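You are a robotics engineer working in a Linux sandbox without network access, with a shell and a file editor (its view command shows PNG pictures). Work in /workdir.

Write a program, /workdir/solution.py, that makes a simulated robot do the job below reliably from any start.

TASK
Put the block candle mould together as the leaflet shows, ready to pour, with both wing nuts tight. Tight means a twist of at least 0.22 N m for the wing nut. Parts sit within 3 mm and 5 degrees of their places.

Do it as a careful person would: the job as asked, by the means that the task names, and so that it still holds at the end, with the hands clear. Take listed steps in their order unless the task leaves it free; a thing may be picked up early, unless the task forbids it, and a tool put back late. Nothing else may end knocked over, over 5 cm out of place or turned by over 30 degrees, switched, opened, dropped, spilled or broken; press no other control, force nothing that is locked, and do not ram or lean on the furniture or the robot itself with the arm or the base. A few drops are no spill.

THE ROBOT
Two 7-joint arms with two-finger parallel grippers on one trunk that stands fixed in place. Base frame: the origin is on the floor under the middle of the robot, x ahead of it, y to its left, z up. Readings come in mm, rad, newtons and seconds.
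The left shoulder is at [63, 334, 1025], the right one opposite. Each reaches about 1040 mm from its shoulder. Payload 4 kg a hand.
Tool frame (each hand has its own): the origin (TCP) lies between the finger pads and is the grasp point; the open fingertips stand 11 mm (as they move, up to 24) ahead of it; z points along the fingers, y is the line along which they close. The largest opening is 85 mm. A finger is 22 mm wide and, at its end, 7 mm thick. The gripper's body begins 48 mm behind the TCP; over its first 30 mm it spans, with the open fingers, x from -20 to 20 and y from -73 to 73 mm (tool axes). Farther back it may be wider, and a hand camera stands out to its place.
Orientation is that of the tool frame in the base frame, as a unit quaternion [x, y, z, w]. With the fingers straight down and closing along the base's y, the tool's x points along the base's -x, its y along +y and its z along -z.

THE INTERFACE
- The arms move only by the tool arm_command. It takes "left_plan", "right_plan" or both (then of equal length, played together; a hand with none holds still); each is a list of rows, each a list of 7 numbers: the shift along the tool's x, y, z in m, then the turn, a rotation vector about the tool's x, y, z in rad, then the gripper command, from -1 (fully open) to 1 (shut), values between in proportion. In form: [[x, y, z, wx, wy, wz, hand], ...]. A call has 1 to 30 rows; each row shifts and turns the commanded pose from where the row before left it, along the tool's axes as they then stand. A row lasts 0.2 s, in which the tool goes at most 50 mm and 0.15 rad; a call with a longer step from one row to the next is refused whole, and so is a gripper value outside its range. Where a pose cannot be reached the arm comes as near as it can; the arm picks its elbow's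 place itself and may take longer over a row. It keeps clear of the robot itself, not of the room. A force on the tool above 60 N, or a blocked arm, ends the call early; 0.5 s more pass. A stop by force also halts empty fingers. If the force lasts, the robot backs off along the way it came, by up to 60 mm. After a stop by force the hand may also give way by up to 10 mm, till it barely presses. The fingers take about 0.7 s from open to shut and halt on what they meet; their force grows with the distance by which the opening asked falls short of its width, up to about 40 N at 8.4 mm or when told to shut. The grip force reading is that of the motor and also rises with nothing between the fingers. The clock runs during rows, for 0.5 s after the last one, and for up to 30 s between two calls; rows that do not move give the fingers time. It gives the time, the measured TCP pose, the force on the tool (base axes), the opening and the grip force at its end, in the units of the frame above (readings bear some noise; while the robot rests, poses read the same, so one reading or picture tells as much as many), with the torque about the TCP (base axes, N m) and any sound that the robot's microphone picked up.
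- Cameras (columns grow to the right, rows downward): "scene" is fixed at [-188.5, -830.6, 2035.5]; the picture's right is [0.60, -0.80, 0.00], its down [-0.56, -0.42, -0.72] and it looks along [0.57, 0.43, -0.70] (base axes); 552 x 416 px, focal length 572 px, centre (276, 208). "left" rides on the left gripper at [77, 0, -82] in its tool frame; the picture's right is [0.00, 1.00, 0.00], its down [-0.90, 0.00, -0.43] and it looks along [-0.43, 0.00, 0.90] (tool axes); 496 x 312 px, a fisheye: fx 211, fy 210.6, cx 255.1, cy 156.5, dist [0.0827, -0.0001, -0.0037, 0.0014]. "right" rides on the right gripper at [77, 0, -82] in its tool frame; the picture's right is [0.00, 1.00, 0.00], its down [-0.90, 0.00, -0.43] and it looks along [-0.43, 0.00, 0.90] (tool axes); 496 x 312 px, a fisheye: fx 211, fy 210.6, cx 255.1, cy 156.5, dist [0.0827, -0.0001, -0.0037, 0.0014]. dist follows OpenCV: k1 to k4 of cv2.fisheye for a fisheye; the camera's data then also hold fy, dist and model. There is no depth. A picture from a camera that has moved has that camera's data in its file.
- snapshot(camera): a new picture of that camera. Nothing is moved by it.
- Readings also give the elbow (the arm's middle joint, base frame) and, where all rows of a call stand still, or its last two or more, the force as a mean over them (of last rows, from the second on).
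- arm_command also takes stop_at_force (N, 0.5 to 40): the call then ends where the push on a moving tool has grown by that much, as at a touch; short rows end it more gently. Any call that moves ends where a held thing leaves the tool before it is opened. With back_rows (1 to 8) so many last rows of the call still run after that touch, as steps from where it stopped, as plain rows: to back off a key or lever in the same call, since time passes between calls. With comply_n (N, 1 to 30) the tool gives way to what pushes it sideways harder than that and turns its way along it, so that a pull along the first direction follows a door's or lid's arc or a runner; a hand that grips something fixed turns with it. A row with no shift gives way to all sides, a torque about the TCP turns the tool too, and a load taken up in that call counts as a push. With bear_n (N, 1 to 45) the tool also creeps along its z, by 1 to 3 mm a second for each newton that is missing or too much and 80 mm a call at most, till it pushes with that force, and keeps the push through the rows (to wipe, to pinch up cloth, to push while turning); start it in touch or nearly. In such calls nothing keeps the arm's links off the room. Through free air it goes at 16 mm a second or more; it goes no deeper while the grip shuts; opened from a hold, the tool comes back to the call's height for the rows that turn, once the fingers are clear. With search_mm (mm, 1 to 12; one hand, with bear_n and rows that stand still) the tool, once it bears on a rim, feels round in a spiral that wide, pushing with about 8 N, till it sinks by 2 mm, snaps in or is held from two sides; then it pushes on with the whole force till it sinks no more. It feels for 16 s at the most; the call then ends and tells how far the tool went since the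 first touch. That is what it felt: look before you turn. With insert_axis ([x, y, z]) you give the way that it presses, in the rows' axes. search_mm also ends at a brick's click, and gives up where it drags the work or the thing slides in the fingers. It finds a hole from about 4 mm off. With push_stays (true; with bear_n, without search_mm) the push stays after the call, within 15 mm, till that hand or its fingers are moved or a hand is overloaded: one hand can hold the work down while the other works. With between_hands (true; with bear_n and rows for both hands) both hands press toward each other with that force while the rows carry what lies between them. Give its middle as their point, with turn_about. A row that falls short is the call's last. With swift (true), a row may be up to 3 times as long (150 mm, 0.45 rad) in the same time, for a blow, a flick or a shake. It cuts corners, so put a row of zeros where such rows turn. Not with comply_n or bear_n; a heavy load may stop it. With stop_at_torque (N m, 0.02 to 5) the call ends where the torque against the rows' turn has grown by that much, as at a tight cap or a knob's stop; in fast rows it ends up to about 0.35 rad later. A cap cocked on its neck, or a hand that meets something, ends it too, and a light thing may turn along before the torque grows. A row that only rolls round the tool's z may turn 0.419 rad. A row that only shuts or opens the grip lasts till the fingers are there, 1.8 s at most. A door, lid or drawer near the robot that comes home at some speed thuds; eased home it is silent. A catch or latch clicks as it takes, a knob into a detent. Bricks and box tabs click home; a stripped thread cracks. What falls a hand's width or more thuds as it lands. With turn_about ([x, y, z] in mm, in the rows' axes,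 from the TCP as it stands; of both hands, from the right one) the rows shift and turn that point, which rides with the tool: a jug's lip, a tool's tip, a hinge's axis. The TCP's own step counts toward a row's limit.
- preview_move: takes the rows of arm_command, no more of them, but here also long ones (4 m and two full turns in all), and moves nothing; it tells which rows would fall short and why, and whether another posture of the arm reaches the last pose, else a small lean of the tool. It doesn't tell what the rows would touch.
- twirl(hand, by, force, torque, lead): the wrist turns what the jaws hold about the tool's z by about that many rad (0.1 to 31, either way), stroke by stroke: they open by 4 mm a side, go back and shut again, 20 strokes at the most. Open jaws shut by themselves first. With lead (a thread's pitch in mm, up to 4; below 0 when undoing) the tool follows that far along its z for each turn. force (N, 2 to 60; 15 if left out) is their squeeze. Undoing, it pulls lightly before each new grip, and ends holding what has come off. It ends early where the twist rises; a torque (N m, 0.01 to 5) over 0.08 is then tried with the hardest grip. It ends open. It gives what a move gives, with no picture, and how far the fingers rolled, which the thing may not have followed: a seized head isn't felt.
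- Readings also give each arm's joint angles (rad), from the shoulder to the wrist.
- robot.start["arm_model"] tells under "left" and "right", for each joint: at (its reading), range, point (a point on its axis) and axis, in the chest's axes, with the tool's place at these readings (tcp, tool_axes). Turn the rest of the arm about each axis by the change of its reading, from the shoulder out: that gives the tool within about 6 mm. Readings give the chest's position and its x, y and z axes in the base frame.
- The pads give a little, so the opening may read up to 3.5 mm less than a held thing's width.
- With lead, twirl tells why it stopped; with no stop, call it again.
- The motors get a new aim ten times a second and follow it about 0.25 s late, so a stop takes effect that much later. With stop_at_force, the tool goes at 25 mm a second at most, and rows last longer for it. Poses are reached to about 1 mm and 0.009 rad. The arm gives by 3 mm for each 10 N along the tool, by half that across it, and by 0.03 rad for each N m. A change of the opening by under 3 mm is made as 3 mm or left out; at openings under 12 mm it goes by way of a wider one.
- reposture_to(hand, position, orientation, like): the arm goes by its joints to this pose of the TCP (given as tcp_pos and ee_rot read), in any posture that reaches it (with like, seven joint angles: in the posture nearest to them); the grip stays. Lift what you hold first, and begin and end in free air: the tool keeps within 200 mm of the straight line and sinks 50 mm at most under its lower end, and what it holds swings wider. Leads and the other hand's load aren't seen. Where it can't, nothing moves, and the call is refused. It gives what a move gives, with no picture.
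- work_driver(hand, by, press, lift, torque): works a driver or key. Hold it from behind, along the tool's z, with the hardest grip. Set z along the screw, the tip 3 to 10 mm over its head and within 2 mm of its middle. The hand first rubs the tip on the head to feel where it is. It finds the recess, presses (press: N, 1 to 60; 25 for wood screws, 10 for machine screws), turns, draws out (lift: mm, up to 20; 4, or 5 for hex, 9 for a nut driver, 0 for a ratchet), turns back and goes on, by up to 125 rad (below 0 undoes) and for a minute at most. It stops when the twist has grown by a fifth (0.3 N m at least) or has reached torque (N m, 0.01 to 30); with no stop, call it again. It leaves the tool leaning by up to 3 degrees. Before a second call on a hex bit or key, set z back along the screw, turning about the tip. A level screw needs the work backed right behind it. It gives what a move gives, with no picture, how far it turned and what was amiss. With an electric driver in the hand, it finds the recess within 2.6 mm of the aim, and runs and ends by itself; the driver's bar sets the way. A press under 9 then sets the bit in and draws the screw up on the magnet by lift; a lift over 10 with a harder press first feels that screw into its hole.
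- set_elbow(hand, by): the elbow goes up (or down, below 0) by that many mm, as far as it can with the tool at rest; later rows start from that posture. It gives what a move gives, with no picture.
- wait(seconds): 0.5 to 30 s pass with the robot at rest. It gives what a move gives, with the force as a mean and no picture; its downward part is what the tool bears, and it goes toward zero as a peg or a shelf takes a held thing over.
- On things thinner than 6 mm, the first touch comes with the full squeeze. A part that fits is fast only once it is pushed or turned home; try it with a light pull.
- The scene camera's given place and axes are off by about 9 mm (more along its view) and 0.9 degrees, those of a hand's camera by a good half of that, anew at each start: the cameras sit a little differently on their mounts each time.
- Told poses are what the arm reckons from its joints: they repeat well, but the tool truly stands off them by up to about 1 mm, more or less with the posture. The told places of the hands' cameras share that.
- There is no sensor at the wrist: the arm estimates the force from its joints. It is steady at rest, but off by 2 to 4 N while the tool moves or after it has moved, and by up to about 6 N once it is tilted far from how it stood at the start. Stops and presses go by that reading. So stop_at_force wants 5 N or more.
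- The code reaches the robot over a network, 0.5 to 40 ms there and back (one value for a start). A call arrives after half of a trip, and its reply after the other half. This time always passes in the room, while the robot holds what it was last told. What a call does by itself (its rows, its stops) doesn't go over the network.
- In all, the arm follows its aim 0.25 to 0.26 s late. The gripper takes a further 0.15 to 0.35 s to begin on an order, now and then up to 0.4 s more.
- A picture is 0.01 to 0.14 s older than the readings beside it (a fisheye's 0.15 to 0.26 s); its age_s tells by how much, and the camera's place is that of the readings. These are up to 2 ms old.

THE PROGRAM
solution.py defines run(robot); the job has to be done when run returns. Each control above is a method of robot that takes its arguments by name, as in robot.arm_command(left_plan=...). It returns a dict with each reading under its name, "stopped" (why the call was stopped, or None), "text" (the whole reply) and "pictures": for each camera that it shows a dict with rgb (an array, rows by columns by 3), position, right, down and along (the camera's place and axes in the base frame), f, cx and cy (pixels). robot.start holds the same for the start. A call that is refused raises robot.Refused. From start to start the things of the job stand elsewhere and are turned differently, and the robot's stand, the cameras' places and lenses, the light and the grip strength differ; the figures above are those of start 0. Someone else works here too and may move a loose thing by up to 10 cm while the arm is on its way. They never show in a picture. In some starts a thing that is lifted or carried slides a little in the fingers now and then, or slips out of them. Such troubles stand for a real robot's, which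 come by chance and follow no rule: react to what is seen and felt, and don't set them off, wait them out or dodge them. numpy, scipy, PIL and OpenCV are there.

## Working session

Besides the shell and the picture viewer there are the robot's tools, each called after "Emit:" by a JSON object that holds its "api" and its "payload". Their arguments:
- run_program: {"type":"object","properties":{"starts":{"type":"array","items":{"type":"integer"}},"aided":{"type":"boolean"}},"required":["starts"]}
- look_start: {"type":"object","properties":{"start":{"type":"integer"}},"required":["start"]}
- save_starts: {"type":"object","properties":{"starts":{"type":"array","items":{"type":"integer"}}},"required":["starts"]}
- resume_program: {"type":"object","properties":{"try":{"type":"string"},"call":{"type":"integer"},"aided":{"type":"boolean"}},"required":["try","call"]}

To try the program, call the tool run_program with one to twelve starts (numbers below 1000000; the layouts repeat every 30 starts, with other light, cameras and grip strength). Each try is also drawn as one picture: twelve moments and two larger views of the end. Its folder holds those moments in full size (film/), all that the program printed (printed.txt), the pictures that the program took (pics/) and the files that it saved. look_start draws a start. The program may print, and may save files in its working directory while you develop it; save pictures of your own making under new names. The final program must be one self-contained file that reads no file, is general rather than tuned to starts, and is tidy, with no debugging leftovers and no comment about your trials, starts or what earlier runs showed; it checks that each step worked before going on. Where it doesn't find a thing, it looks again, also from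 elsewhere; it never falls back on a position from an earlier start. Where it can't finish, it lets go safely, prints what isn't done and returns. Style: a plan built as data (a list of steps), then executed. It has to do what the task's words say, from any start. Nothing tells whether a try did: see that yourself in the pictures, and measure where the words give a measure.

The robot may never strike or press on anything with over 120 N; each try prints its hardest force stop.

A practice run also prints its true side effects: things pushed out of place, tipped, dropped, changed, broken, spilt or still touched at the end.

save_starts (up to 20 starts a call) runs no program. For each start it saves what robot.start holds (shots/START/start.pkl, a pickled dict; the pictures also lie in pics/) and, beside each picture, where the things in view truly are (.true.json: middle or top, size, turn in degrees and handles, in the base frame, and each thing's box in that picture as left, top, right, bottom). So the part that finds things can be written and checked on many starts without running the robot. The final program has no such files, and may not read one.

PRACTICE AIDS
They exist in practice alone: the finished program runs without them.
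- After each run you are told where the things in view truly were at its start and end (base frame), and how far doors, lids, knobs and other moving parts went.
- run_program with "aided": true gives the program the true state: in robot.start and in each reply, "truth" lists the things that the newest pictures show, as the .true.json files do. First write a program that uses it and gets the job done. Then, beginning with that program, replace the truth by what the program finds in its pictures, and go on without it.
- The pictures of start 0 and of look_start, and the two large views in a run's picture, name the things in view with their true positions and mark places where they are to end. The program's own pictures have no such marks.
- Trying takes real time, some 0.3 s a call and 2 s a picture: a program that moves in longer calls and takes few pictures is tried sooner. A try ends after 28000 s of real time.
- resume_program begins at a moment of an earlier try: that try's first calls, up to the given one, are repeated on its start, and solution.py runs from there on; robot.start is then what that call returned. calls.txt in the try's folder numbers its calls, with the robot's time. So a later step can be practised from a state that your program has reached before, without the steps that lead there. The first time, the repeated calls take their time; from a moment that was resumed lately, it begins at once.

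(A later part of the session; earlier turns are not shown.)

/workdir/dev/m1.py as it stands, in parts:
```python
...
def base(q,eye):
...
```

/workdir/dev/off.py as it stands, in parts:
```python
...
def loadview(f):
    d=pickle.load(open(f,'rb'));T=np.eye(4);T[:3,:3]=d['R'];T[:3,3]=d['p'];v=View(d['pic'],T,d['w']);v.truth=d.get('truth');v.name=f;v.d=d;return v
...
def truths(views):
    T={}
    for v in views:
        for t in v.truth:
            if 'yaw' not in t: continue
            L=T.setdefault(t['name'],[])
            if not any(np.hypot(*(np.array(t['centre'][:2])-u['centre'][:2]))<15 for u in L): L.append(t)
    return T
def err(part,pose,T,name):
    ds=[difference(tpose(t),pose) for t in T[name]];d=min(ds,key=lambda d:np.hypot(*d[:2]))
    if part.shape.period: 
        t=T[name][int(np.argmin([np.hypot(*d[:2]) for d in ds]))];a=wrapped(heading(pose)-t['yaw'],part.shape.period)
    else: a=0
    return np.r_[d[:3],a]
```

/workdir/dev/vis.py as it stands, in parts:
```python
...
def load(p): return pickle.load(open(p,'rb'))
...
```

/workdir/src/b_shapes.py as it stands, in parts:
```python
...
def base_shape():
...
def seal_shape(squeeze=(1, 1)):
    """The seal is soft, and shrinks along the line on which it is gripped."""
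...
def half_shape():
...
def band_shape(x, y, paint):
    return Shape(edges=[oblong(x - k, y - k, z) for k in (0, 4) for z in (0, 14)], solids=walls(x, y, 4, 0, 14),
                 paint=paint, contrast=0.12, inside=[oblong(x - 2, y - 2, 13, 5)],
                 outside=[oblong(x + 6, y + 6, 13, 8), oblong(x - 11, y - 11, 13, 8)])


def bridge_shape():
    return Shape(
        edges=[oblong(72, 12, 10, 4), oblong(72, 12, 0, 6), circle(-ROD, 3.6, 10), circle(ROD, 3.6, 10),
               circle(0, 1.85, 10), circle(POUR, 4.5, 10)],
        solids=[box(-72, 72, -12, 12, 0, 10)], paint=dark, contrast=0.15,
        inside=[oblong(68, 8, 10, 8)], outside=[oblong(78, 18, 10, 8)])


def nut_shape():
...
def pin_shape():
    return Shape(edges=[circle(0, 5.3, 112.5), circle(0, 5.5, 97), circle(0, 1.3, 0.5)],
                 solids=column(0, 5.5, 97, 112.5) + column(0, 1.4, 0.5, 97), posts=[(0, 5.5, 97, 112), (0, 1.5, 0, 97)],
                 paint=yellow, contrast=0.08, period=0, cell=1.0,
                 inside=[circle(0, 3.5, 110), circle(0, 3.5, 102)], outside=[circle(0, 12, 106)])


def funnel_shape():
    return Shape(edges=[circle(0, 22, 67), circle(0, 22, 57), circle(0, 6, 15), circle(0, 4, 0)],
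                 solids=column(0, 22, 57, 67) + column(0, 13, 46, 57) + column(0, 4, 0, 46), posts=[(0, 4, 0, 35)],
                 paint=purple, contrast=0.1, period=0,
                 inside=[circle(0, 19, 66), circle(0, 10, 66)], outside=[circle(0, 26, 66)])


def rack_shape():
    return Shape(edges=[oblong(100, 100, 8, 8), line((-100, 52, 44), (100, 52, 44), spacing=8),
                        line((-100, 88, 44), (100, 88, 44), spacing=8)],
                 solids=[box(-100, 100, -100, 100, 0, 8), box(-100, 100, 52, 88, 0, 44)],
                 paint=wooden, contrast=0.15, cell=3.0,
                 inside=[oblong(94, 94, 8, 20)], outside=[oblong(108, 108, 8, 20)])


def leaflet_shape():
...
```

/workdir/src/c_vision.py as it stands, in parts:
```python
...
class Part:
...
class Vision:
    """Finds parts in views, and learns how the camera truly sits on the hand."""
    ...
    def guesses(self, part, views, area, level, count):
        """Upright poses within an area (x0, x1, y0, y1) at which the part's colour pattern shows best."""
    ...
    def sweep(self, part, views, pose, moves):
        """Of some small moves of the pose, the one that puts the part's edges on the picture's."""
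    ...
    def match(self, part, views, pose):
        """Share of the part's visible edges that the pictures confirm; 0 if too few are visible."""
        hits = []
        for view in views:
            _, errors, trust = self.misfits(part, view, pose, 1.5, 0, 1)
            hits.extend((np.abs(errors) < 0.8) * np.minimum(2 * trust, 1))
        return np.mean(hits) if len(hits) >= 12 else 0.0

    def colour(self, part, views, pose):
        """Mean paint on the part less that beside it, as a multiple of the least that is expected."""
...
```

```bash
cd /workdir && cat > dev/t2.py <<'EOF'
import sys,time;sys.path.insert(0,'/workdir/dev')
from off import *
STAND=(10,10,0.01,0.01,0.01,10)
def nudges(reach,step,turn,tstep):
    r=np.arange(-reach,reach+.01,step);a=np.arange(-turn,turn+.01,tstep)
    return [(x,y,0,0,0,t) for x in r for y in r for t in a]
mounts=pickle.load(open('dev/mounts.pkl','rb'))
SH={'mould seal':(seal_shape(),0),'mould half':(half_shape(),0),'wide clamp band':(band_shape(30.8,25.8,blue),0),'narrow clamp band':(band_shape(27.8,22.8,yellow),0),
 'mould bridge':(bridge_shape(),16),'wing nut':(nut_shape(),8),'wick pin':(pin_shape(),12),'filling funnel':(funnel_shape(),30),'fittings rack':(rack_shape(),0),'leaflet':(leaflet_shape(),0)}
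for name in sys.argv[1:]:
  name=[n for n in SH if name in n][0]
  for s in range(100,112):
    t0=time.time()
    sv=[loadview(f'runs/017_start{s}/sv{i}.pkl') for i in range(5)]
    T=truths(sv);base=Part('base',base_shape());base.pose=mounts[s][1];part=Part(name,SH[name][0]);V=Vision([base,part]);V.mount=mounts[s][0]
    out=[]
    for g in V.guesses(part,sv,(490,860,-620,300),SH[name][1],5):
        near=sorted(sv,key=lambda v:np.hypot(*((v.tool@V.mount)[:2,3]-g[:2,3])))[:2]
        p=V.sweep(part,near,g,nudges(3,1,6,2));p=V.fit(part,near,p,STAND)
        e=err(part,p,T,name)
        out.append(f"{'*' if np.hypot(*e[:2])<4 and abs(e[3])<10 else ' '}[{e[0]:.1f} {e[1]:.1f} {e[3]:.1f}] m{V.match(part,near,p):.2f} c{V.colour(part,near,p):.1f}")
    print(name[-6:],s,' |'.join(out),round(time.time()-t0,1))
EOF
python3 dev/t2.py seal half wide narrow
```

```text
d seal 100 *[0.4 1.1 -0.7] m0.78 c2.8 |*[-0.3 1.1 -0.4] m0.80 c2.8 | [6.4 1.1 -0.2] m0.61 c1.9 0.6
d seal 101 *[-0.9 -0.0 0.5] m0.87 c3.0 | [6.0 0.1 0.8] m0.52 c1.8 | [-9.6 -0.2 0.9] m0.53 c1.4 | [-0.7 -2.8 13.7] m0.39 c2.2 0.7
d seal 102 *[1.0 1.5 -0.2] m0.91 c3.1 |*[-2.2 1.1 -0.0] m0.64 c2.4 | [9.6 1.5 -0.6] m0.57 c1.7 |*[1.1 0.2 3.0] m0.70 c3.0 0.6
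d seal 103 *[-0.3 1.1 0.7] m0.95 c3.0 |*[-1.0 1.1 0.7] m0.91 c3.0 | [7.3 1.2 0.7] m0.58 c1.5 0.5
d seal 104 *[-1.0 1.2 1.4] m0.79 c2.9 |*[0.3 1.2 0.8] m0.68 c2.9 | [-5.7 1.2 0.9] m0.47 c2.1 0.5
d seal 105 *[-1.6 1.4 -0.2] m0.73 c2.8 |*[-3.0 1.5 -0.3] m0.77 c2.8 | [6.3 1.5 0.0] m0.53 c1.7 0.5
d seal 106 *[-1.5 1.1 -0.1] m0.94 c3.0 |*[0.0 1.1 0.2] m0.71 c2.9 |*[-2.6 1.1 0.2] m0.77 c2.9 0.5
d seal 107 *[0.2 0.8 -0.3] m0.89 c2.9 |*[-0.2 0.8 0.6] m0.87 c2.9 | [9.0 0.9 0.7] m0.51 c1.5 0.5
d seal 108 *[-0.9 0.6 -0.3] m0.75 c2.6 | [-5.6 0.6 -0.4] m0.46 c1.8 |*[3.2 0.6 -0.5] m0.48 c2.2 0.5
d seal 109 *[0.2 0.1 0.2] m0.79 c2.7 | [-5.8 0.0 0.8] m0.51 c1.7 | [5.3 0.1 -0.2] m0.50 c1.8 0.6
d seal 110 *[0.9 0.7 0.0] m0.83 c2.6 | [-4.1 0.7 -0.0] m0.51 c1.8 | [7.5 -0.2 -0.4] m0.58 c1.5 0.6
d seal 111 *[-0.1 0.3 -0.6] m0.93 c3.1 |*[-1.6 0.3 -0.6] m0.79 c3.0 | [12.2 0.2 0.2] m0.64 c1.1 0.6
d half 100 *[0.2 -1.4 -1.6] m0.68 c15.8 |*[0.4 1.9 0.0] m0.76 c15.4 | [24.9 1.7 177.1] m0.52 c8.3 | [23.0 -3.0 174.7] m0.42 c8.3 | [4.6 6.4 -92.1] m0.28 c2.8 1.2
d half 101 *[-0.2 1.3 1.1] m0.67 c8.0 |*[-1.6 0.7 0.7] m0.65 c9.8 | [23.2 1.2 178.8] m0.40 c2.4 | [7.5 8.5 -97.0] m0.27 c1.2 | [550.6 -93.8 96.6] m0.42 c6.8 1.2
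d half 102 *[2.1 1.0 -0.7] m0.87 c18.2 |*[-1.3 -1.9 -1.0] m0.83 c15.9 | [7.4 6.2 -91.7] m0.56 c11.5 | [25.8 0.6 178.4] m0.58 c9.2 | [43.4 -4.6 -173.3] m0.34 c2.5 1.1
d half 103 *[1.1 0.6 -4.4] m0.65 c8.1 |*[-2.1 0.4 1.2] m0.63 c8.6 | [23.6 -1.4 175.4] m0.49 c6.2 |*[1.4 1.9 1.9] m0.58 c10.1 |*[2.7 -0.5 -0.7] m0.74 c8.8 1.2
d half 104 *[-1.0 0.3 0.7] m0.76 c16.9 |*[0.6 0.1 -0.9] m0.70 c11.5 | [23.9 0.9 -178.1] m0.48 c8.9 | [7.8 8.0 -99.8] m0.33 c5.6 | [4.2 -4.7 92.7] m0.44 c9.3 1.1
d half 105 *[0.3 1.9 0.5] m0.77 c15.6 |*[-1.3 -1.6 -1.6] m0.79 c14.3 | [25.0 2.6 -176.8] m0.60 c10.1 | [5.0 -4.7 83.3] m0.41 c5.3 | [69.9 74.4 -14.2] m0.47 c1.5 1.2
d half 106 *[-1.7 1.1 0.7] m0.73 c14.2 |*[0.8 -1.3 -1.2] m0.77 c12.7 | [22.6 1.7 -177.7] m0.50 c9.4 | [7.4 -5.7 99.4] m0.39 c6.7 | [24.6 -1.7 179.8] m0.52 c7.2 1.1
d half 107 *[-0.2 0.5 0.2] m0.70 c15.9 |*[0.3 -0.9 0.6] m0.62 c14.8 | [4.4 -8.0 89.3] m0.46 c3.4 | [4.5 5.5 -89.8] m0.46 c9.0 | [24.1 1.1 -176.6] m0.48 c7.5 1.2
d half 108 *[-1.3 0.4 -0.7] m0.62 c13.0 |*[1.7 -0.3 0.2] m0.61 c10.9 | [6.1 -6.2 91.9] m0.33 c5.6 | [5.9 6.7 -82.6] m0.34 c4.2 | [9.7 -6.1 93.0] m0.33 c2.8 1.2
d half 109 *[-0.4 0.5 -0.0] m0.70 c15.3 |*[-0.5 -0.3 -0.4] m0.75 c11.0 | [3.9 4.0 -85.2] m0.41 c7.5 | [5.4 -5.5 92.5] m0.44 c9.4 | [23.3 0.9 -179.5] m0.41 c7.3 1.2
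d half 110 *[-0.8 -0.6 0.1] m0.73 c15.2 |*[0.2 1.1 -0.3] m0.77 c14.3 | [5.6 4.6 -89.4] m0.31 c7.6 | [4.3 -4.8 86.1] m0.34 c7.8 | [24.0 -0.6 179.0] m0.46 c7.0 1.2
d half 111 *[-0.1 -0.4 -0.8] m0.87 c17.2 |*[0.3 0.9 0.9] m0.85 c19.5 | [25.0 -1.2 177.8] m0.52 c8.2 | [25.0 1.7 -177.4] m0.59 c10.0 | [5.5 -7.0 89.1] m0.50 c2.6 1.2
p band 100 *[1.5 0.9 0.5] m0.79 c2.7 | [5.7 0.9 0.4] m0.71 c1.6 0.5
p band 101 *[-0.3 0.5 1.1] m0.69 c2.8 | [4.4 0.6 0.8] m0.52 c2.2 0.5
p band 102 *[1.0 0.6 -0.3] m0.90 c3.0 | [5.3 0.6 -0.3] m0.72 c2.5 |*[-3.0 0.6 -0.2] m0.75 c2.1 0.6
p band 103 *[-0.8 -0.6 0.3] m0.95 c3.0 |*[3.7 -0.5 0.1] m0.71 c2.4 0.5
p band 104 *[0.4 1.6 1.1] m0.94 c2.9 | [4.5 1.0 1.2] m0.71 c2.5 | [-7.2 1.4 0.8] m0.59 c1.2 0.5
p band 105 *[0.0 1.0 -0.1] m0.63 c3.0 | [4.3 1.0 -0.1] m0.59 c2.4 0.5
p band 106 *[-0.1 1.1 0.6] m0.86 c3.1 | [4.5 1.1 0.4] m0.66 c2.5 | [-7.9 1.7 0.8] m0.59 c1.0 | [9.3 1.1 0.9] m0.48 c1.2 0.5
p band 107 *[0.7 0.8 0.8] m0.70 c3.1 | [5.3 0.8 1.0] m0.50 c2.3 0.5
p band 108 *[0.0 0.5 -0.2] m0.67 c2.5 | [4.5 0.5 0.1] m0.55 c1.6 0.5
p band 109 *[0.7 -0.3 0.1] m0.62 c2.7 | [5.1 -0.2 0.1] m0.52 c2.1 0.5
p band 110 *[1.4 1.5 0.5] m0.88 c2.8 |*[-3.2 1.5 0.5] m0.70 c2.2 0.5
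p band 111 *[-0.5 1.2 -0.5] m0.89 c3.0 | [3.9 1.2 -0.6] m0.72 c2.3 0.5
p band 100 *[0.4 1.6 0.2] m0.81 c3.3 | [-3.9 1.6 0.1] m0.75 c2.2 | [4.8 1.6 -0.0] m0.77 c2.7 | [15.7 1.7 0.3] m0.41 c1.1 | [-9.1 1.6 0.6] m0.56 c1.0 0.6
p band 101 *[-0.6 1.7 1.2] m0.64 c2.9 | [8.1 2.0 1.4] m0.34 c1.0 0.5
p band 102 *[0.7 1.1 -0.7] m0.89 c2.8 | [-3.9 1.2 -0.9] m0.80 c1.9 | [4.9 1.0 -0.8] m0.78 c2.2 0.6
p band 103 *[-0.4 0.2 0.9] m0.45 c3.1 | [3.2 2.6 1.0] m0.55 c1.9 0.5
p band 104 *[-0.5 0.6 0.3] m0.83 c3.1 | [-5.0 0.6 0.2] m0.74 c2.1 | [4.1 0.6 0.6] m0.72 c2.1 0.5
p band 105 *[0.9 2.2 -0.2] m0.92 c3.1 | [-3.4 2.2 -0.2] m0.84 c2.2 | [9.5 2.2 -0.4] m0.65 c1.3 0.5
p band 106 *[0.1 1.2 -0.1] m0.80 c3.1 | [4.4 1.2 -0.4] m0.72 c2.2 |*[-3.8 1.2 -0.3] m0.71 c2.6 0.6
p band 107 *[0.1 0.9 0.9] m0.78 c3.0 | [5.1 0.9 0.7] m0.65 c1.9 | [-4.4 0.8 1.1] m0.66 c2.1 | [-15.0 0.5 1.4] m0.38 c1.1 0.5
p band 108 *[-0.7 0.3 0.3] m0.63 c3.0 | [-5.7 0.3 0.4] m0.62 c2.0 | [4.8 0.3 0.3] m0.60 c2.2 0.5
p band 109 *[-0.2 1.6 0.1] m0.62 c3.1 | [-4.3 1.5 0.2] m0.58 c2.1 | [5.3 1.5 -0.2] m0.57 c1.9 0.5
p band 110 *[1.4 0.0 -0.0] m0.90 c3.0 | [6.2 0.0 -0.1] m0.77 c2.3 |*[-3.5 -0.0 0.1] m0.75 c2.1 0.5
p band 111 *[-0.7 1.4 0.3] m0.91 c3.0 | [-5.1 1.3 0.1] m0.80 c2.0 |*[3.5 1.4 0.5] m0.84 c2.5 | [-12.1 1.3 0.6] m0.52 c0.9 0.5
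```

```bash
cd /workdir && python3 dev/t2.py bridge nut pin funnel rack leaflet | cut -c1-170
```

```text
bridge 100 *[1.4 0.5 0.3] m0.83 c3.3 | [-9.8 0.4 0.3] m0.59 c2.8 | [12.4 0.5 0.4] m0.67 c2.8 | [-15.9 0.3 0.2] m0.60 c2.5 | [19.0 0.5 0.3] m0.64 c2.5 0.8
bridge 101 *[-0.2 0.7 0.6] m0.71 c3.0 | [-11.5 0.4 0.1] m0.50 c2.6 |*[-0.3 0.6 0.7] m0.70 c3.0 | [-18.4 0.3 0.1] m0.49 c2.2 | [16.9 0.6 0.3] m0.58 c2.2 0.9
bridge 102 *[0.7 0.4 -0.6] m0.81 c2.6 | [-10.6 0.4 -0.7] m0.57 c2.3 | [11.7 0.1 -0.7] m0.65 c2.2 | [-16.8 0.5 -0.6] m0.57 c2.0 | [18.5 0.0 -0.8] m0.62 c1.9 0.7
bridge 103 *[-0.4 -0.0 0.3] m0.75 c2.7 | [-15.5 -0.1 0.3] m0.57 c2.3 | [11.8 -0.0 0.2] m0.65 c2.2 | [-18.1 -0.2 0.3] m0.58 c2.1 | [-23.9 116.1 0.2] m0.55 c2.1 0.7
bridge 104 *[-0.1 0.1 0.1] m0.78 c2.4 | [-18.1 0.1 0.0] m0.57 c1.8 | [11.6 0.1 0.0] m0.63 c2.0 | [17.0 0.1 0.1] m0.64 c1.8 | [-18.1 0.1 0.1] m0.57 c1.8 0.7
bridge 105 *[1.9 2.1 0.4] m0.75 c2.9 | [-10.2 2.1 0.4] m0.58 c2.6 |*[1.9 2.2 0.4] m0.75 c2.9 | [18.8 2.3 0.4] m0.63 c2.2 | [-15.2 2.1 0.4] m0.59 c2.3 0.7
bridge 106 *[0.6 1.2 0.1] m0.78 c3.0 | [-10.6 1.1 0.1] m0.56 c2.6 | [13.9 1.2 0.3] m0.64 c2.4 | [-16.8 1.1 0.1] m0.58 c2.4 | [18.9 1.3 0.3] m0.63 c2.2 0.7
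bridge 107 *[1.2 -0.7 1.0] m0.58 c3.0 | [-10.3 -0.8 0.7] m0.39 c2.5 | [11.7 -0.7 1.3] m0.41 c2.5 | [-16.0 -1.0 0.7] m0.40 c2.2 | [18.4 -0.4 1.3] m0.38 c2.1 0.7
bridge 108 *[0.2 0.2 0.6] m0.78 c3.3 | [-11.1 -0.0 0.4] m0.61 c2.8 | [11.4 0.2 0.7] m0.65 c2.8 | [-17.0 -0.1 0.6] m0.56 c2.5 | [17.9 0.3 0.7] m0.66 c2.5 0.7
bridge 109 *[-0.7 0.6 0.6] m0.75 c2.7 | [-11.9 0.2 0.8] m0.51 c2.4 | [10.0 0.5 0.2] m0.60 c2.3 | [-17.7 0.2 0.8] m0.49 c2.1 | [16.2 0.5 0.3] m0.61 c2.0 0.7
bridge 110 *[-0.5 -0.4 -0.2] m0.77 c2.6 | [-11.0 -0.4 -0.2] m0.52 c2.3 | [10.1 -0.5 -0.1] m0.56 c2.2 | [-17.6 -0.4 -0.2] m0.52 c2.0 | [16.8 -0.4 -0.1] m0.60 c1.9 0.7
bridge 111 *[0.0 1.2 -0.1] m0.66 c3.1 |*[0.0 1.1 -0.0] m0.68 c3.1 | [-17.5 1.1 0.1] m0.40 c2.3 | [11.0 1.0 0.4] m0.52 c2.6 | [-17.6 1.1 0.1] m0.39 c2.3 0.7
ng nut 100  [-438.5 -208.1 -9.8] m0.52 c8.6 | [-444.8 -208.1 -9.2] m0.58 c8.8 | [-443.2 -166.7 -2.1] m0.60 c8.3 | [-449.6 -208.1 -8.5] m0.50 c8.9 | [-445.9 -166.5 -1.8] m
ng nut 101  [-441.1 -171.8 -24.4] m0.44 c7.7 | [-430.4 -132.0 -22.7] m0.62 c6.9 | [-423.1 -134.6 -22.1] m0.55 c6.7 | [-444.6 -171.1 -22.3] m0.47 c7.6 | [-432.7 -131.2 -22
ng nut 102  [-483.8 -186.5 7.5] m0.69 c7.2 | [-485.0 -186.7 7.3] m0.70 c7.2 | [-490.6 -187.5 7.2] m0.66 c7.3 | [-491.8 -146.0 9.5] m0.57 c6.8 | [-495.6 -188.2 7.5] m0.68 
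ng nut 103  [-477.8 -60.6 -8.7] m0.52 c6.9 | [-494.2 -101.3 -7.1] m0.48 c7.5 | [-482.7 -102.9 -7.8] m0.51 c7.2 | [-484.9 -102.6 -7.3] m0.49 c7.2 | [-478.7 -60.4 -8.9] m0.
ng nut 104  [-482.9 -164.0 -11.4] m0.52 c8.5 | [-486.6 -163.3 -10.6] m0.52 c8.5 | [-478.0 -164.6 -12.4] m0.52 c8.1 | [-470.6 -168.3 -0.1] m0.48 c7.1 | [-471.8 -125.2 -10.
ng nut 105  [-546.6 -0.2 -1.1] m0.59 c8.3 | [-552.8 -0.8 3.8] m0.53 c8.1 | [-547.8 41.4 5.7] m0.51 c7.9 | [-553.0 40.6 5.5] m0.57 c8.0 | [-545.8 0.4 15.6] m0.62 c8.1 1.2
ng nut 106  [-454.0 -158.9 32.6] m0.56 c7.9 | [-432.4 -193.0 33.2] m0.58 c7.9 | [-455.5 -160.0 32.3] m0.55 c7.9 | [-432.4 -193.1 33.3] m0.57 c7.9 | [-446.3 -154.1 32.1] m
ng nut 107  [-398.7 -223.3 5.8] m0.44 c8.3 | [-398.8 -223.2 5.7] m0.42 c8.3 | [-404.9 -226.7 2.8] m0.39 c7.2 | [-394.2 -223.0 25.1] m0.41 c7.6 | [-409.8 -184.6 12.3] m0.4
ng nut 108  [-445.5 -354.7 32.9] m0.42 c7.6 | [-447.5 -355.1 34.5] m0.41 c7.7 | [-450.3 -362.8 44.4] m0.53 c6.5 | [-478.8 -327.9 38.7] m0.38 c7.0 | [-474.3 -323.9 38.1] m
ng nut 109  [-456.5 -139.0 -22.7] m0.41 c8.2 | [-458.9 -139.6 -4.1] m0.40 c7.8 | [-464.9 -135.5 -14.7] m0.41 c7.6 | [-448.4 -99.8 -15.5] m0.42 c7.6 | [-455.1 -98.4 -16.6]
ng nut 110  [-487.6 -302.4 23.6] m0.46 c7.3 | [-485.7 -299.0 42.6] m0.47 c8.1 | [-491.2 -302.4 34.5] m0.43 c8.5 | [-496.4 -306.8 30.7] m0.40 c8.1 | [-510.5 -266.2 24.3] m
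ng nut 111  [-490.3 -127.2 7.5] m0.54 c7.8 | [-495.7 -86.8 12.3] m0.60 c7.4 | [-491.0 -127.4 14.6] m0.57 c7.7 | [-496.3 -128.4 15.2] m0.59 c7.8 | [-499.6 -87.7 11.6] m0.5
ck pin 100  [-486.4 -204.5 0.0] m0.23 c1.6 |*[1.0 1.1 0.0] m0.70 c1.9 | [-482.9 -179.3 0.0] m0.20 c1.3 | [-460.3 -213.1 0.0] m0.31 c0.8 | [-485.7 -199.0 0.0] m0.22 c0.8 0
ck pin 101  [-411.2 -185.6 0.0] m0.15 c1.0 | [-492.1 -172.5 0.0] m0.26 c1.1 | [-431.8 -154.8 0.0] m0.29 c1.5 | [-406.8 -167.6 0.0] m0.26 c1.3 | [-481.7 -154.0 0.0] m0.21 
ck pin 102 *[2.0 0.1 0.0] m0.73 c1.2 | [-606.4 15.0 0.0] m0.47 c1.2 | [-606.7 15.1 0.0] m0.43 c1.3 | [-526.9 -192.1 0.0] m0.27 c1.0 | [-449.6 -166.6 0.0] m0.16 c1.5 0.6
ck pin 103  [-528.1 -94.0 0.0] m0.18 c1.4 |*[-1.7 -0.9 0.0] m0.64 c1.9 | [-445.7 -88.1 0.0] m0.26 c1.7 | [-450.6 -108.8 0.0] m0.29 c1.7 | [-524.4 -102.1 0.0] m0.26 c0.7 0
ck pin 104  [-522.3 -159.5 0.0] m0.13 c1.1 | [-512.6 -132.4 0.0] m0.15 c1.5 |*[-0.3 0.5 0.0] m0.72 c1.6 | [-469.5 -135.8 0.0] m0.39 c1.6 | [-447.6 -168.9 0.0] m0.24 c1.5 
ck pin 105  [-555.5 39.7 0.0] m0.28 c1.6 | [-560.1 14.1 0.0] m0.22 c1.1 | [-542.7 257.0 0.0] m0.39 c2.2 | [-554.0 34.3 0.0] m0.24 c0.9 | [-560.6 23.9 0.0] m0.25 c0.9 0.7
ck pin 106  [-496.8 -203.0 0.0] m0.13 c1.5 |*[-0.9 1.7 0.0] m0.69 c1.6 | [-446.3 -198.5 0.0] m0.37 c1.4 | [-429.3 -170.9 0.0] m0.30 c0.6 | [-503.1 -181.6 0.0] m0.20 c1.0 
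ck pin 107  [-469.7 -239.7 0.0] m0.18 c1.4 | [-392.2 -233.3 0.0] m0.24 c1.7 | [-628.2 -39.2 0.0] m0.37 c0.9 | [-470.9 -215.2 0.0] m0.10 c1.6 | [-416.0 -238.7 0.0] m0.38 c
ck pin 108  [-515.4 -368.4 0.0] m0.21 c1.8 | [-528.0 -348.9 0.0] m0.21 c1.5 | [-526.7 -357.8 0.0] m0.19 c0.9 | [-512.9 -366.4 0.0] m0.20 c1.5 |*[-0.2 0.4 0.0] m0.71 c1.4 
ck pin 109  [-502.7 -128.1 0.0] m0.14 c1.3 | [-425.9 -145.9 0.0] m0.24 c1.8 |*[-1.0 0.5 0.0] m0.74 c0.9 | [-451.3 -141.0 0.0] m0.19 c1.2 | [-504.4 -127.2 0.0] m0.14 c1.6 
ck pin 110  [-548.0 -297.8 0.0] m0.15 c1.7 | [-554.6 -276.7 0.0] m0.32 c1.5 | [-558.0 -279.1 0.0] m0.28 c1.7 | [-543.4 -299.9 0.0] m0.18 c1.9 | [-517.8 -284.3 0.0] m0.18 
ck pin 111  [-524.9 -128.5 0.0] m0.20 c1.2 |*[1.0 2.3 0.0] m0.77 c1.6 | [-450.1 -105.0 0.0] m0.17 c1.5 | [-473.7 -131.9 0.0] m0.48 c2.0 | [-525.9 -106.2 0.0] m0.24 c1.0 0
funnel 100 *[1.9 0.5 0.0] m0.79 c2.6 |*[1.8 3.0 0.0] m0.69 c2.4 | [-0.4 4.3 0.0] m0.58 c2.1 | [7.3 6.9 0.0] m0.44 c1.8 |*[-0.2 2.3 0.0] m0.60 c2.3 0.3
funnel 101 *[-0.5 3.4 0.0] m0.63 c2.2 | [-0.8 4.1 0.0] m0.61 c2.1 | [-3.0 4.8 0.0] m0.60 c2.0 | [-3.7 3.4 0.0] m0.64 c2.1 |*[-0.2 3.6 0.0] m0.61 c2.2 0.3
funnel 102 *[1.9 -1.4 0.0] m0.82 c2.2 |*[2.5 1.8 0.0] m0.66 c1.9 |*[3.1 0.3 0.0] m0.71 c2.0 |*[1.3 -1.6 0.0] m0.77 c2.2 |*[-0.3 0.3 0.0] m0.70 c2.0 0.3
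funnel 103 *[-1.1 0.6 0.0] m0.81 c2.4 |*[-0.7 3.1 0.0] m0.66 c2.1 | [-2.6 5.0 0.0] m0.52 c1.8 |*[1.6 2.0 0.0] m0.65 c2.1 | [-4.6 -2.9 0.0] m0.53 c2.1 0.3
funnel 104 *[-0.6 0.0 0.0] m0.79 c2.4 |*[0.1 3.3 0.0] m0.62 c2.2 |*[2.0 2.5 0.0] m0.59 c2.1 | [-5.4 4.0 0.0] m0.39 c1.7 | [5.8 5.3 0.0] m0.41 c1.8 0.3
funnel 105 *[0.9 3.5 0.0] m0.80 c2.3 | [2.4 6.3 0.0] m0.66 c2.2 | [-0.0 4.3 0.0] m0.77 c2.2 | [1.7 7.3 0.0] m0.67 c2.0 |*[1.2 1.6 0.0] m0.67 c2.4 0.3
funnel 106 *[0.4 2.1 0.0] m0.80 c2.5 |*[2.0 3.1 0.0] m0.74 c2.3 | [0.1 4.9 0.0] m0.66 c2.1 | [-5.3 1.8 0.0] m0.39 c1.9 | [-5.5 4.7 0.0] m0.34 c1.6 0.3
funnel 107 *[-0.5 1.4 0.0] m0.68 c2.3 |*[1.9 2.9 0.0] m0.54 c2.1 |*[-1.2 2.0 0.0] m0.68 c2.2 | [-8.0 3.0 0.0] m0.39 c1.6 |*[0.3 1.1 0.0] m0.68 c2.2 0.3
funnel 108 *[0.1 -0.3 0.0] m0.70 c2.2 | [0.2 4.0 0.0] m0.60 c1.9 |*[2.5 2.4 0.0] m0.62 c2.0 | [-3.2 4.6 0.0] m0.40 c1.7 |*[-3.3 0.1 0.0] m0.44 c1.9 0.3
funnel 109 *[1.4 1.8 0.0] m0.61 c1.7 |*[-2.1 0.3 0.0] m0.59 c1.7 |*[-2.1 2.7 0.0] m0.49 c1.4 | [8.0 7.0 0.0] m0.31 c1.2 |*[-0.6 -3.7 0.0] m0.38 c2.1 0.3
funnel 110 *[-0.5 -1.1 0.0] m0.76 c2.3 |*[-1.0 2.1 0.0] m0.61 c1.8 |*[0.9 0.1 0.0] m0.67 c2.1 |*[-2.5 2.1 0.0] m0.54 c1.8 | [-5.8 -3.1 0.0] m0.39 c1.9 0.3
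funnel 111 *[1.8 0.8 0.0] m0.80 c2.7 | [1.7 5.6 0.0] m0.57 c2.2 | [6.8 5.2 0.0] m0.51 c1.9 |*[0.4 2.6 0.0] m0.65 c2.3 |*[1.6 0.6 0.0] m0.77 c2.7 0.3
s rack 100  [1.7 0.7 -89.9] m0.62 c2.5 | [1.8 -59.1 -89.8] m0.47 c2.1 | [1.7 44.5 0.2] m0.52 c2.0 | [1.8 -13.5 90.0] m0.40 c1.8 | [1.9 -47.1 0.3] m0.58 c1.2 0.3
s rack 101 *[-1.8 1.9 0.3] m0.49 c2.3 | [-1.4 -59.6 -89.6] m0.44 c2.1 | [-2.2 44.7 -89.6] m0.50 c1.9 | [-1.7 -11.6 -89.6] m0.42 c1.7 | [-1.5 -47.6 -89.6] m0.42 c1.2 0.3
s rack 102 *[1.3 0.4 -0.9] m0.61 c2.2 | [0.4 -61.1 89.2] m0.37 c1.9 | [2.2 44.9 89.0] m0.48 c1.8 | [1.1 -13.0 -0.9] m0.48 c1.7 | [0.5 14.5 -89.9] m0.54 c1.6 0.4
s rack 103 *[-0.4 1.0 0.2] m0.52 c1.9 | [-0.2 -59.8 -89.8] m0.48 c1.7 | [-0.1 -10.6 89.8] m0.51 c1.4 | [0.4 43.4 89.8] m0.49 c1.5 | [-0.2 -47.7 89.9] m0.56 c1.2 0.4
s rack 104  [-0.1 12.3 -89.9] m0.45 c1.3 | [0.0 -60.6 89.9] m0.54 c1.5 | [-0.2 43.8 -89.9] m0.44 c1.3 | [-0.1 -14.3 -89.9] m0.36 c1.3 | [0.0 -48.6 89.9] m0.38 c1.1 0.3
s rack 105 *[1.3 1.6 -0.2] m0.63 c2.3 | [1.4 44.5 -0.0] m0.53 c1.8 | [1.3 -57.6 0.0] m0.50 c1.9 | [1.6 -16.4 89.9] m0.48 c1.7 | [1.2 -74.4 -0.2] m0.38 c1.4 0.4
s rack 106  [0.8 8.0 -0.1] m0.63 c2.4 | [0.8 -59.5 -89.7] m0.43 c1.9 | [0.8 43.5 -0.1] m0.47 c1.8 | [0.6 -10.9 -89.8] m0.41 c1.7 | [3.1 -77.9 3.2] m0.35 c1.3 0.3
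s rack 107 *[0.1 -0.8 0.7] m0.45 c2.4 | [-0.2 42.9 0.4] m0.33 c2.0 | [0.7 -62.3 0.6] m0.42 c2.0 | [0.1 -10.6 -89.5] m0.37 c1.8 | [0.1 16.0 0.6] m0.41 c1.5 0.3
s rack 108  [-0.4 0.5 -89.4] m0.54 c2.6 | [-0.6 45.0 -89.9] m0.42 c2.0 | [0.2 -59.3 -89.4] m0.40 c1.9 | [-0.2 -14.8 0.5] m0.47 c1.8 | [-0.4 18.7 0.4] m0.51 c1.4 0.3
s rack 109  [-0.9 0.6 -89.4] m0.54 c2.5 | [-1.0 45.7 0.3] m0.40 c1.9 | [-0.2 -60.2 0.5] m0.45 c2.0 | [-0.5 -28.0 0.5] m0.38 c1.4 | [-0.5 -33.0 0.2] m0.34 c1.4 0.3
s rack 110  [-0.9 -0.4 89.9] m0.56 c1.8 | [-0.9 -61.3 -0.2] m0.47 c1.7 | [-0.1 43.5 -0.4] m0.39 c1.4 | [-1.0 -11.7 89.9] m0.44 c1.4 | [-1.0 -72.1 -0.3] m0.32 c1.4 0.3
s rack 111  [0.7 1.5 89.9] m0.52 c2.3 | [0.8 44.3 89.8] m0.44 c1.9 | [0.6 -58.9 90.0] m0.38 c1.9 | [0.6 -16.2 -89.9] m0.40 c1.7 | [0.3 -83.9 -0.5] m0.40 c1.2 0.3
eaflet 100  [392.0 -10.7 -9.9] m0.00 c0.9 | [-6.6 2.1 -6.4] m0.00 c0.4 | [347.2 -7.0 -8.8] m0.00 c1.0 | [458.2 -15.0 -6.4] m0.00 c1.9 | [368.1 -7.3 -9.9] m0.00 c1.2 0.7
eaflet 101  [1.7 -4.0 -5.6] m0.00 c0.6 | [529.8 8.1 -2.1] m0.00 c1.6 | [-139.4 -0.4 -5.6] m0.00 c1.0 | [550.8 8.5 -2.1] m0.00 c1.6 | [505.8 4.7 -2.1] m0.00 c1.2 0.8
eaflet 102  [-5.3 1.1 -7.4] m0.00 c0.4 | [-47.3 2.6 -7.4] m0.00 c0.3 | [622.2 9.4 -10.9] m0.00 c0.6 | [543.3 59.8 167.1] m0.00 c1.1 | [505.5 19.5 -10.9] m0.00 c1.2 0.7
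eaflet 103  [3.4 -3.8 -5.8] m0.00 c0.5 | [-17.8 -1.5 -6.9] m0.00 c0.5 | [538.2 -3.6 2.4] m0.00 c1.2 | [-138.0 0.3 -8.1] m0.00 c0.6 | [600.8 4.7 1.2] m0.00 c1.2 0.8
eaflet 104 *[3.0 -1.8 -5.9] m0.00 c0.2 | [-15.2 0.3 -7.1] m0.00 c0.3 | [509.8 21.4 -0.1] m0.00 c1.4 | [-48.3 1.5 -5.9] m0.00 c0.2 | [489.0 17.3 1.1] m0.00 c1.3 0.7
eaflet 105 *[-1.9 -1.2 -6.1] m0.00 c0.4 | [395.8 -55.8 11.4] m0.00 c0.1 | [-26.0 0.1 -7.3] m0.00 c0.4 | [432.5 -45.7 12.6] m0.00 c0.5 | [-55.9 1.7 -7.3] m0.00 c0.2 0.7
eaflet 106  [384.9 -13.5 -11.1] m0.00 c0.6 | [-10.7 -0.8 -7.6] m0.00 c0.3 | [465.8 -20.9 -11.1] m0.00 c1.5 | [366.9 -13.2 -11.1] m0.00 c0.6 | [441.8 -17.4 -12.3] m0.00 c1
eaflet 107 *[1.7 -0.2 -6.3] m0.00 c0.1 | [-145.4 -4.2 -3.9] m0.00 c0.7 | [-16.4 -2.5 -7.4] m0.00 c0.5 | [502.5 -2.2 -15.6] m0.00 c1.1 | [478.6 1.7 -15.6] m0.00 c0.9 0.7
eaflet 108 *[-1.0 -1.0 -6.6] m0.00 c0.3 | [-139.0 -1.0 -5.4] m0.00 c0.9 | [-49.0 -1.0 -6.6] m0.00 c0.2 | [-25.0 -1.0 -6.6] m0.00 c0.3 | [17.0 -1.0 -6.6] m0.00 c0.3 0.7
eaflet 109 *[1.4 -1.5 -5.9] m0.00 c0.4 | [-49.7 -0.9 -7.1] m0.00 c0.4 | [-16.9 -3.2 -8.3] m0.00 c0.5 | [-67.6 0.3 -5.9] m0.00 c0.6 | [-136.8 -1.0 -4.8] m0.00 c1.0 0.7
eaflet 110 *[1.7 -2.2 -6.3] m0.00 c0.4 | [-145.3 -3.2 -3.9] m0.00 c0.8 | [-46.3 -0.5 -6.3] m0.00 c0.7 | [-25.3 -1.3 -6.3] m0.00 c0.5 | [19.7 -2.8 -6.3] m0.00 c0.4 0.7
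eaflet 111 *[0.9 0.4 -6.9] m0.00 c0.3 | [-149.3 4.5 -6.9] m0.00 c0.8 | [-17.0 1.9 -6.9] m0.00 c0.5 | [-131.3 2.8 -5.8] m0.00 c0.9 | [-50.2 1.8 -6.9] m0.00 c0.4 0.7
```

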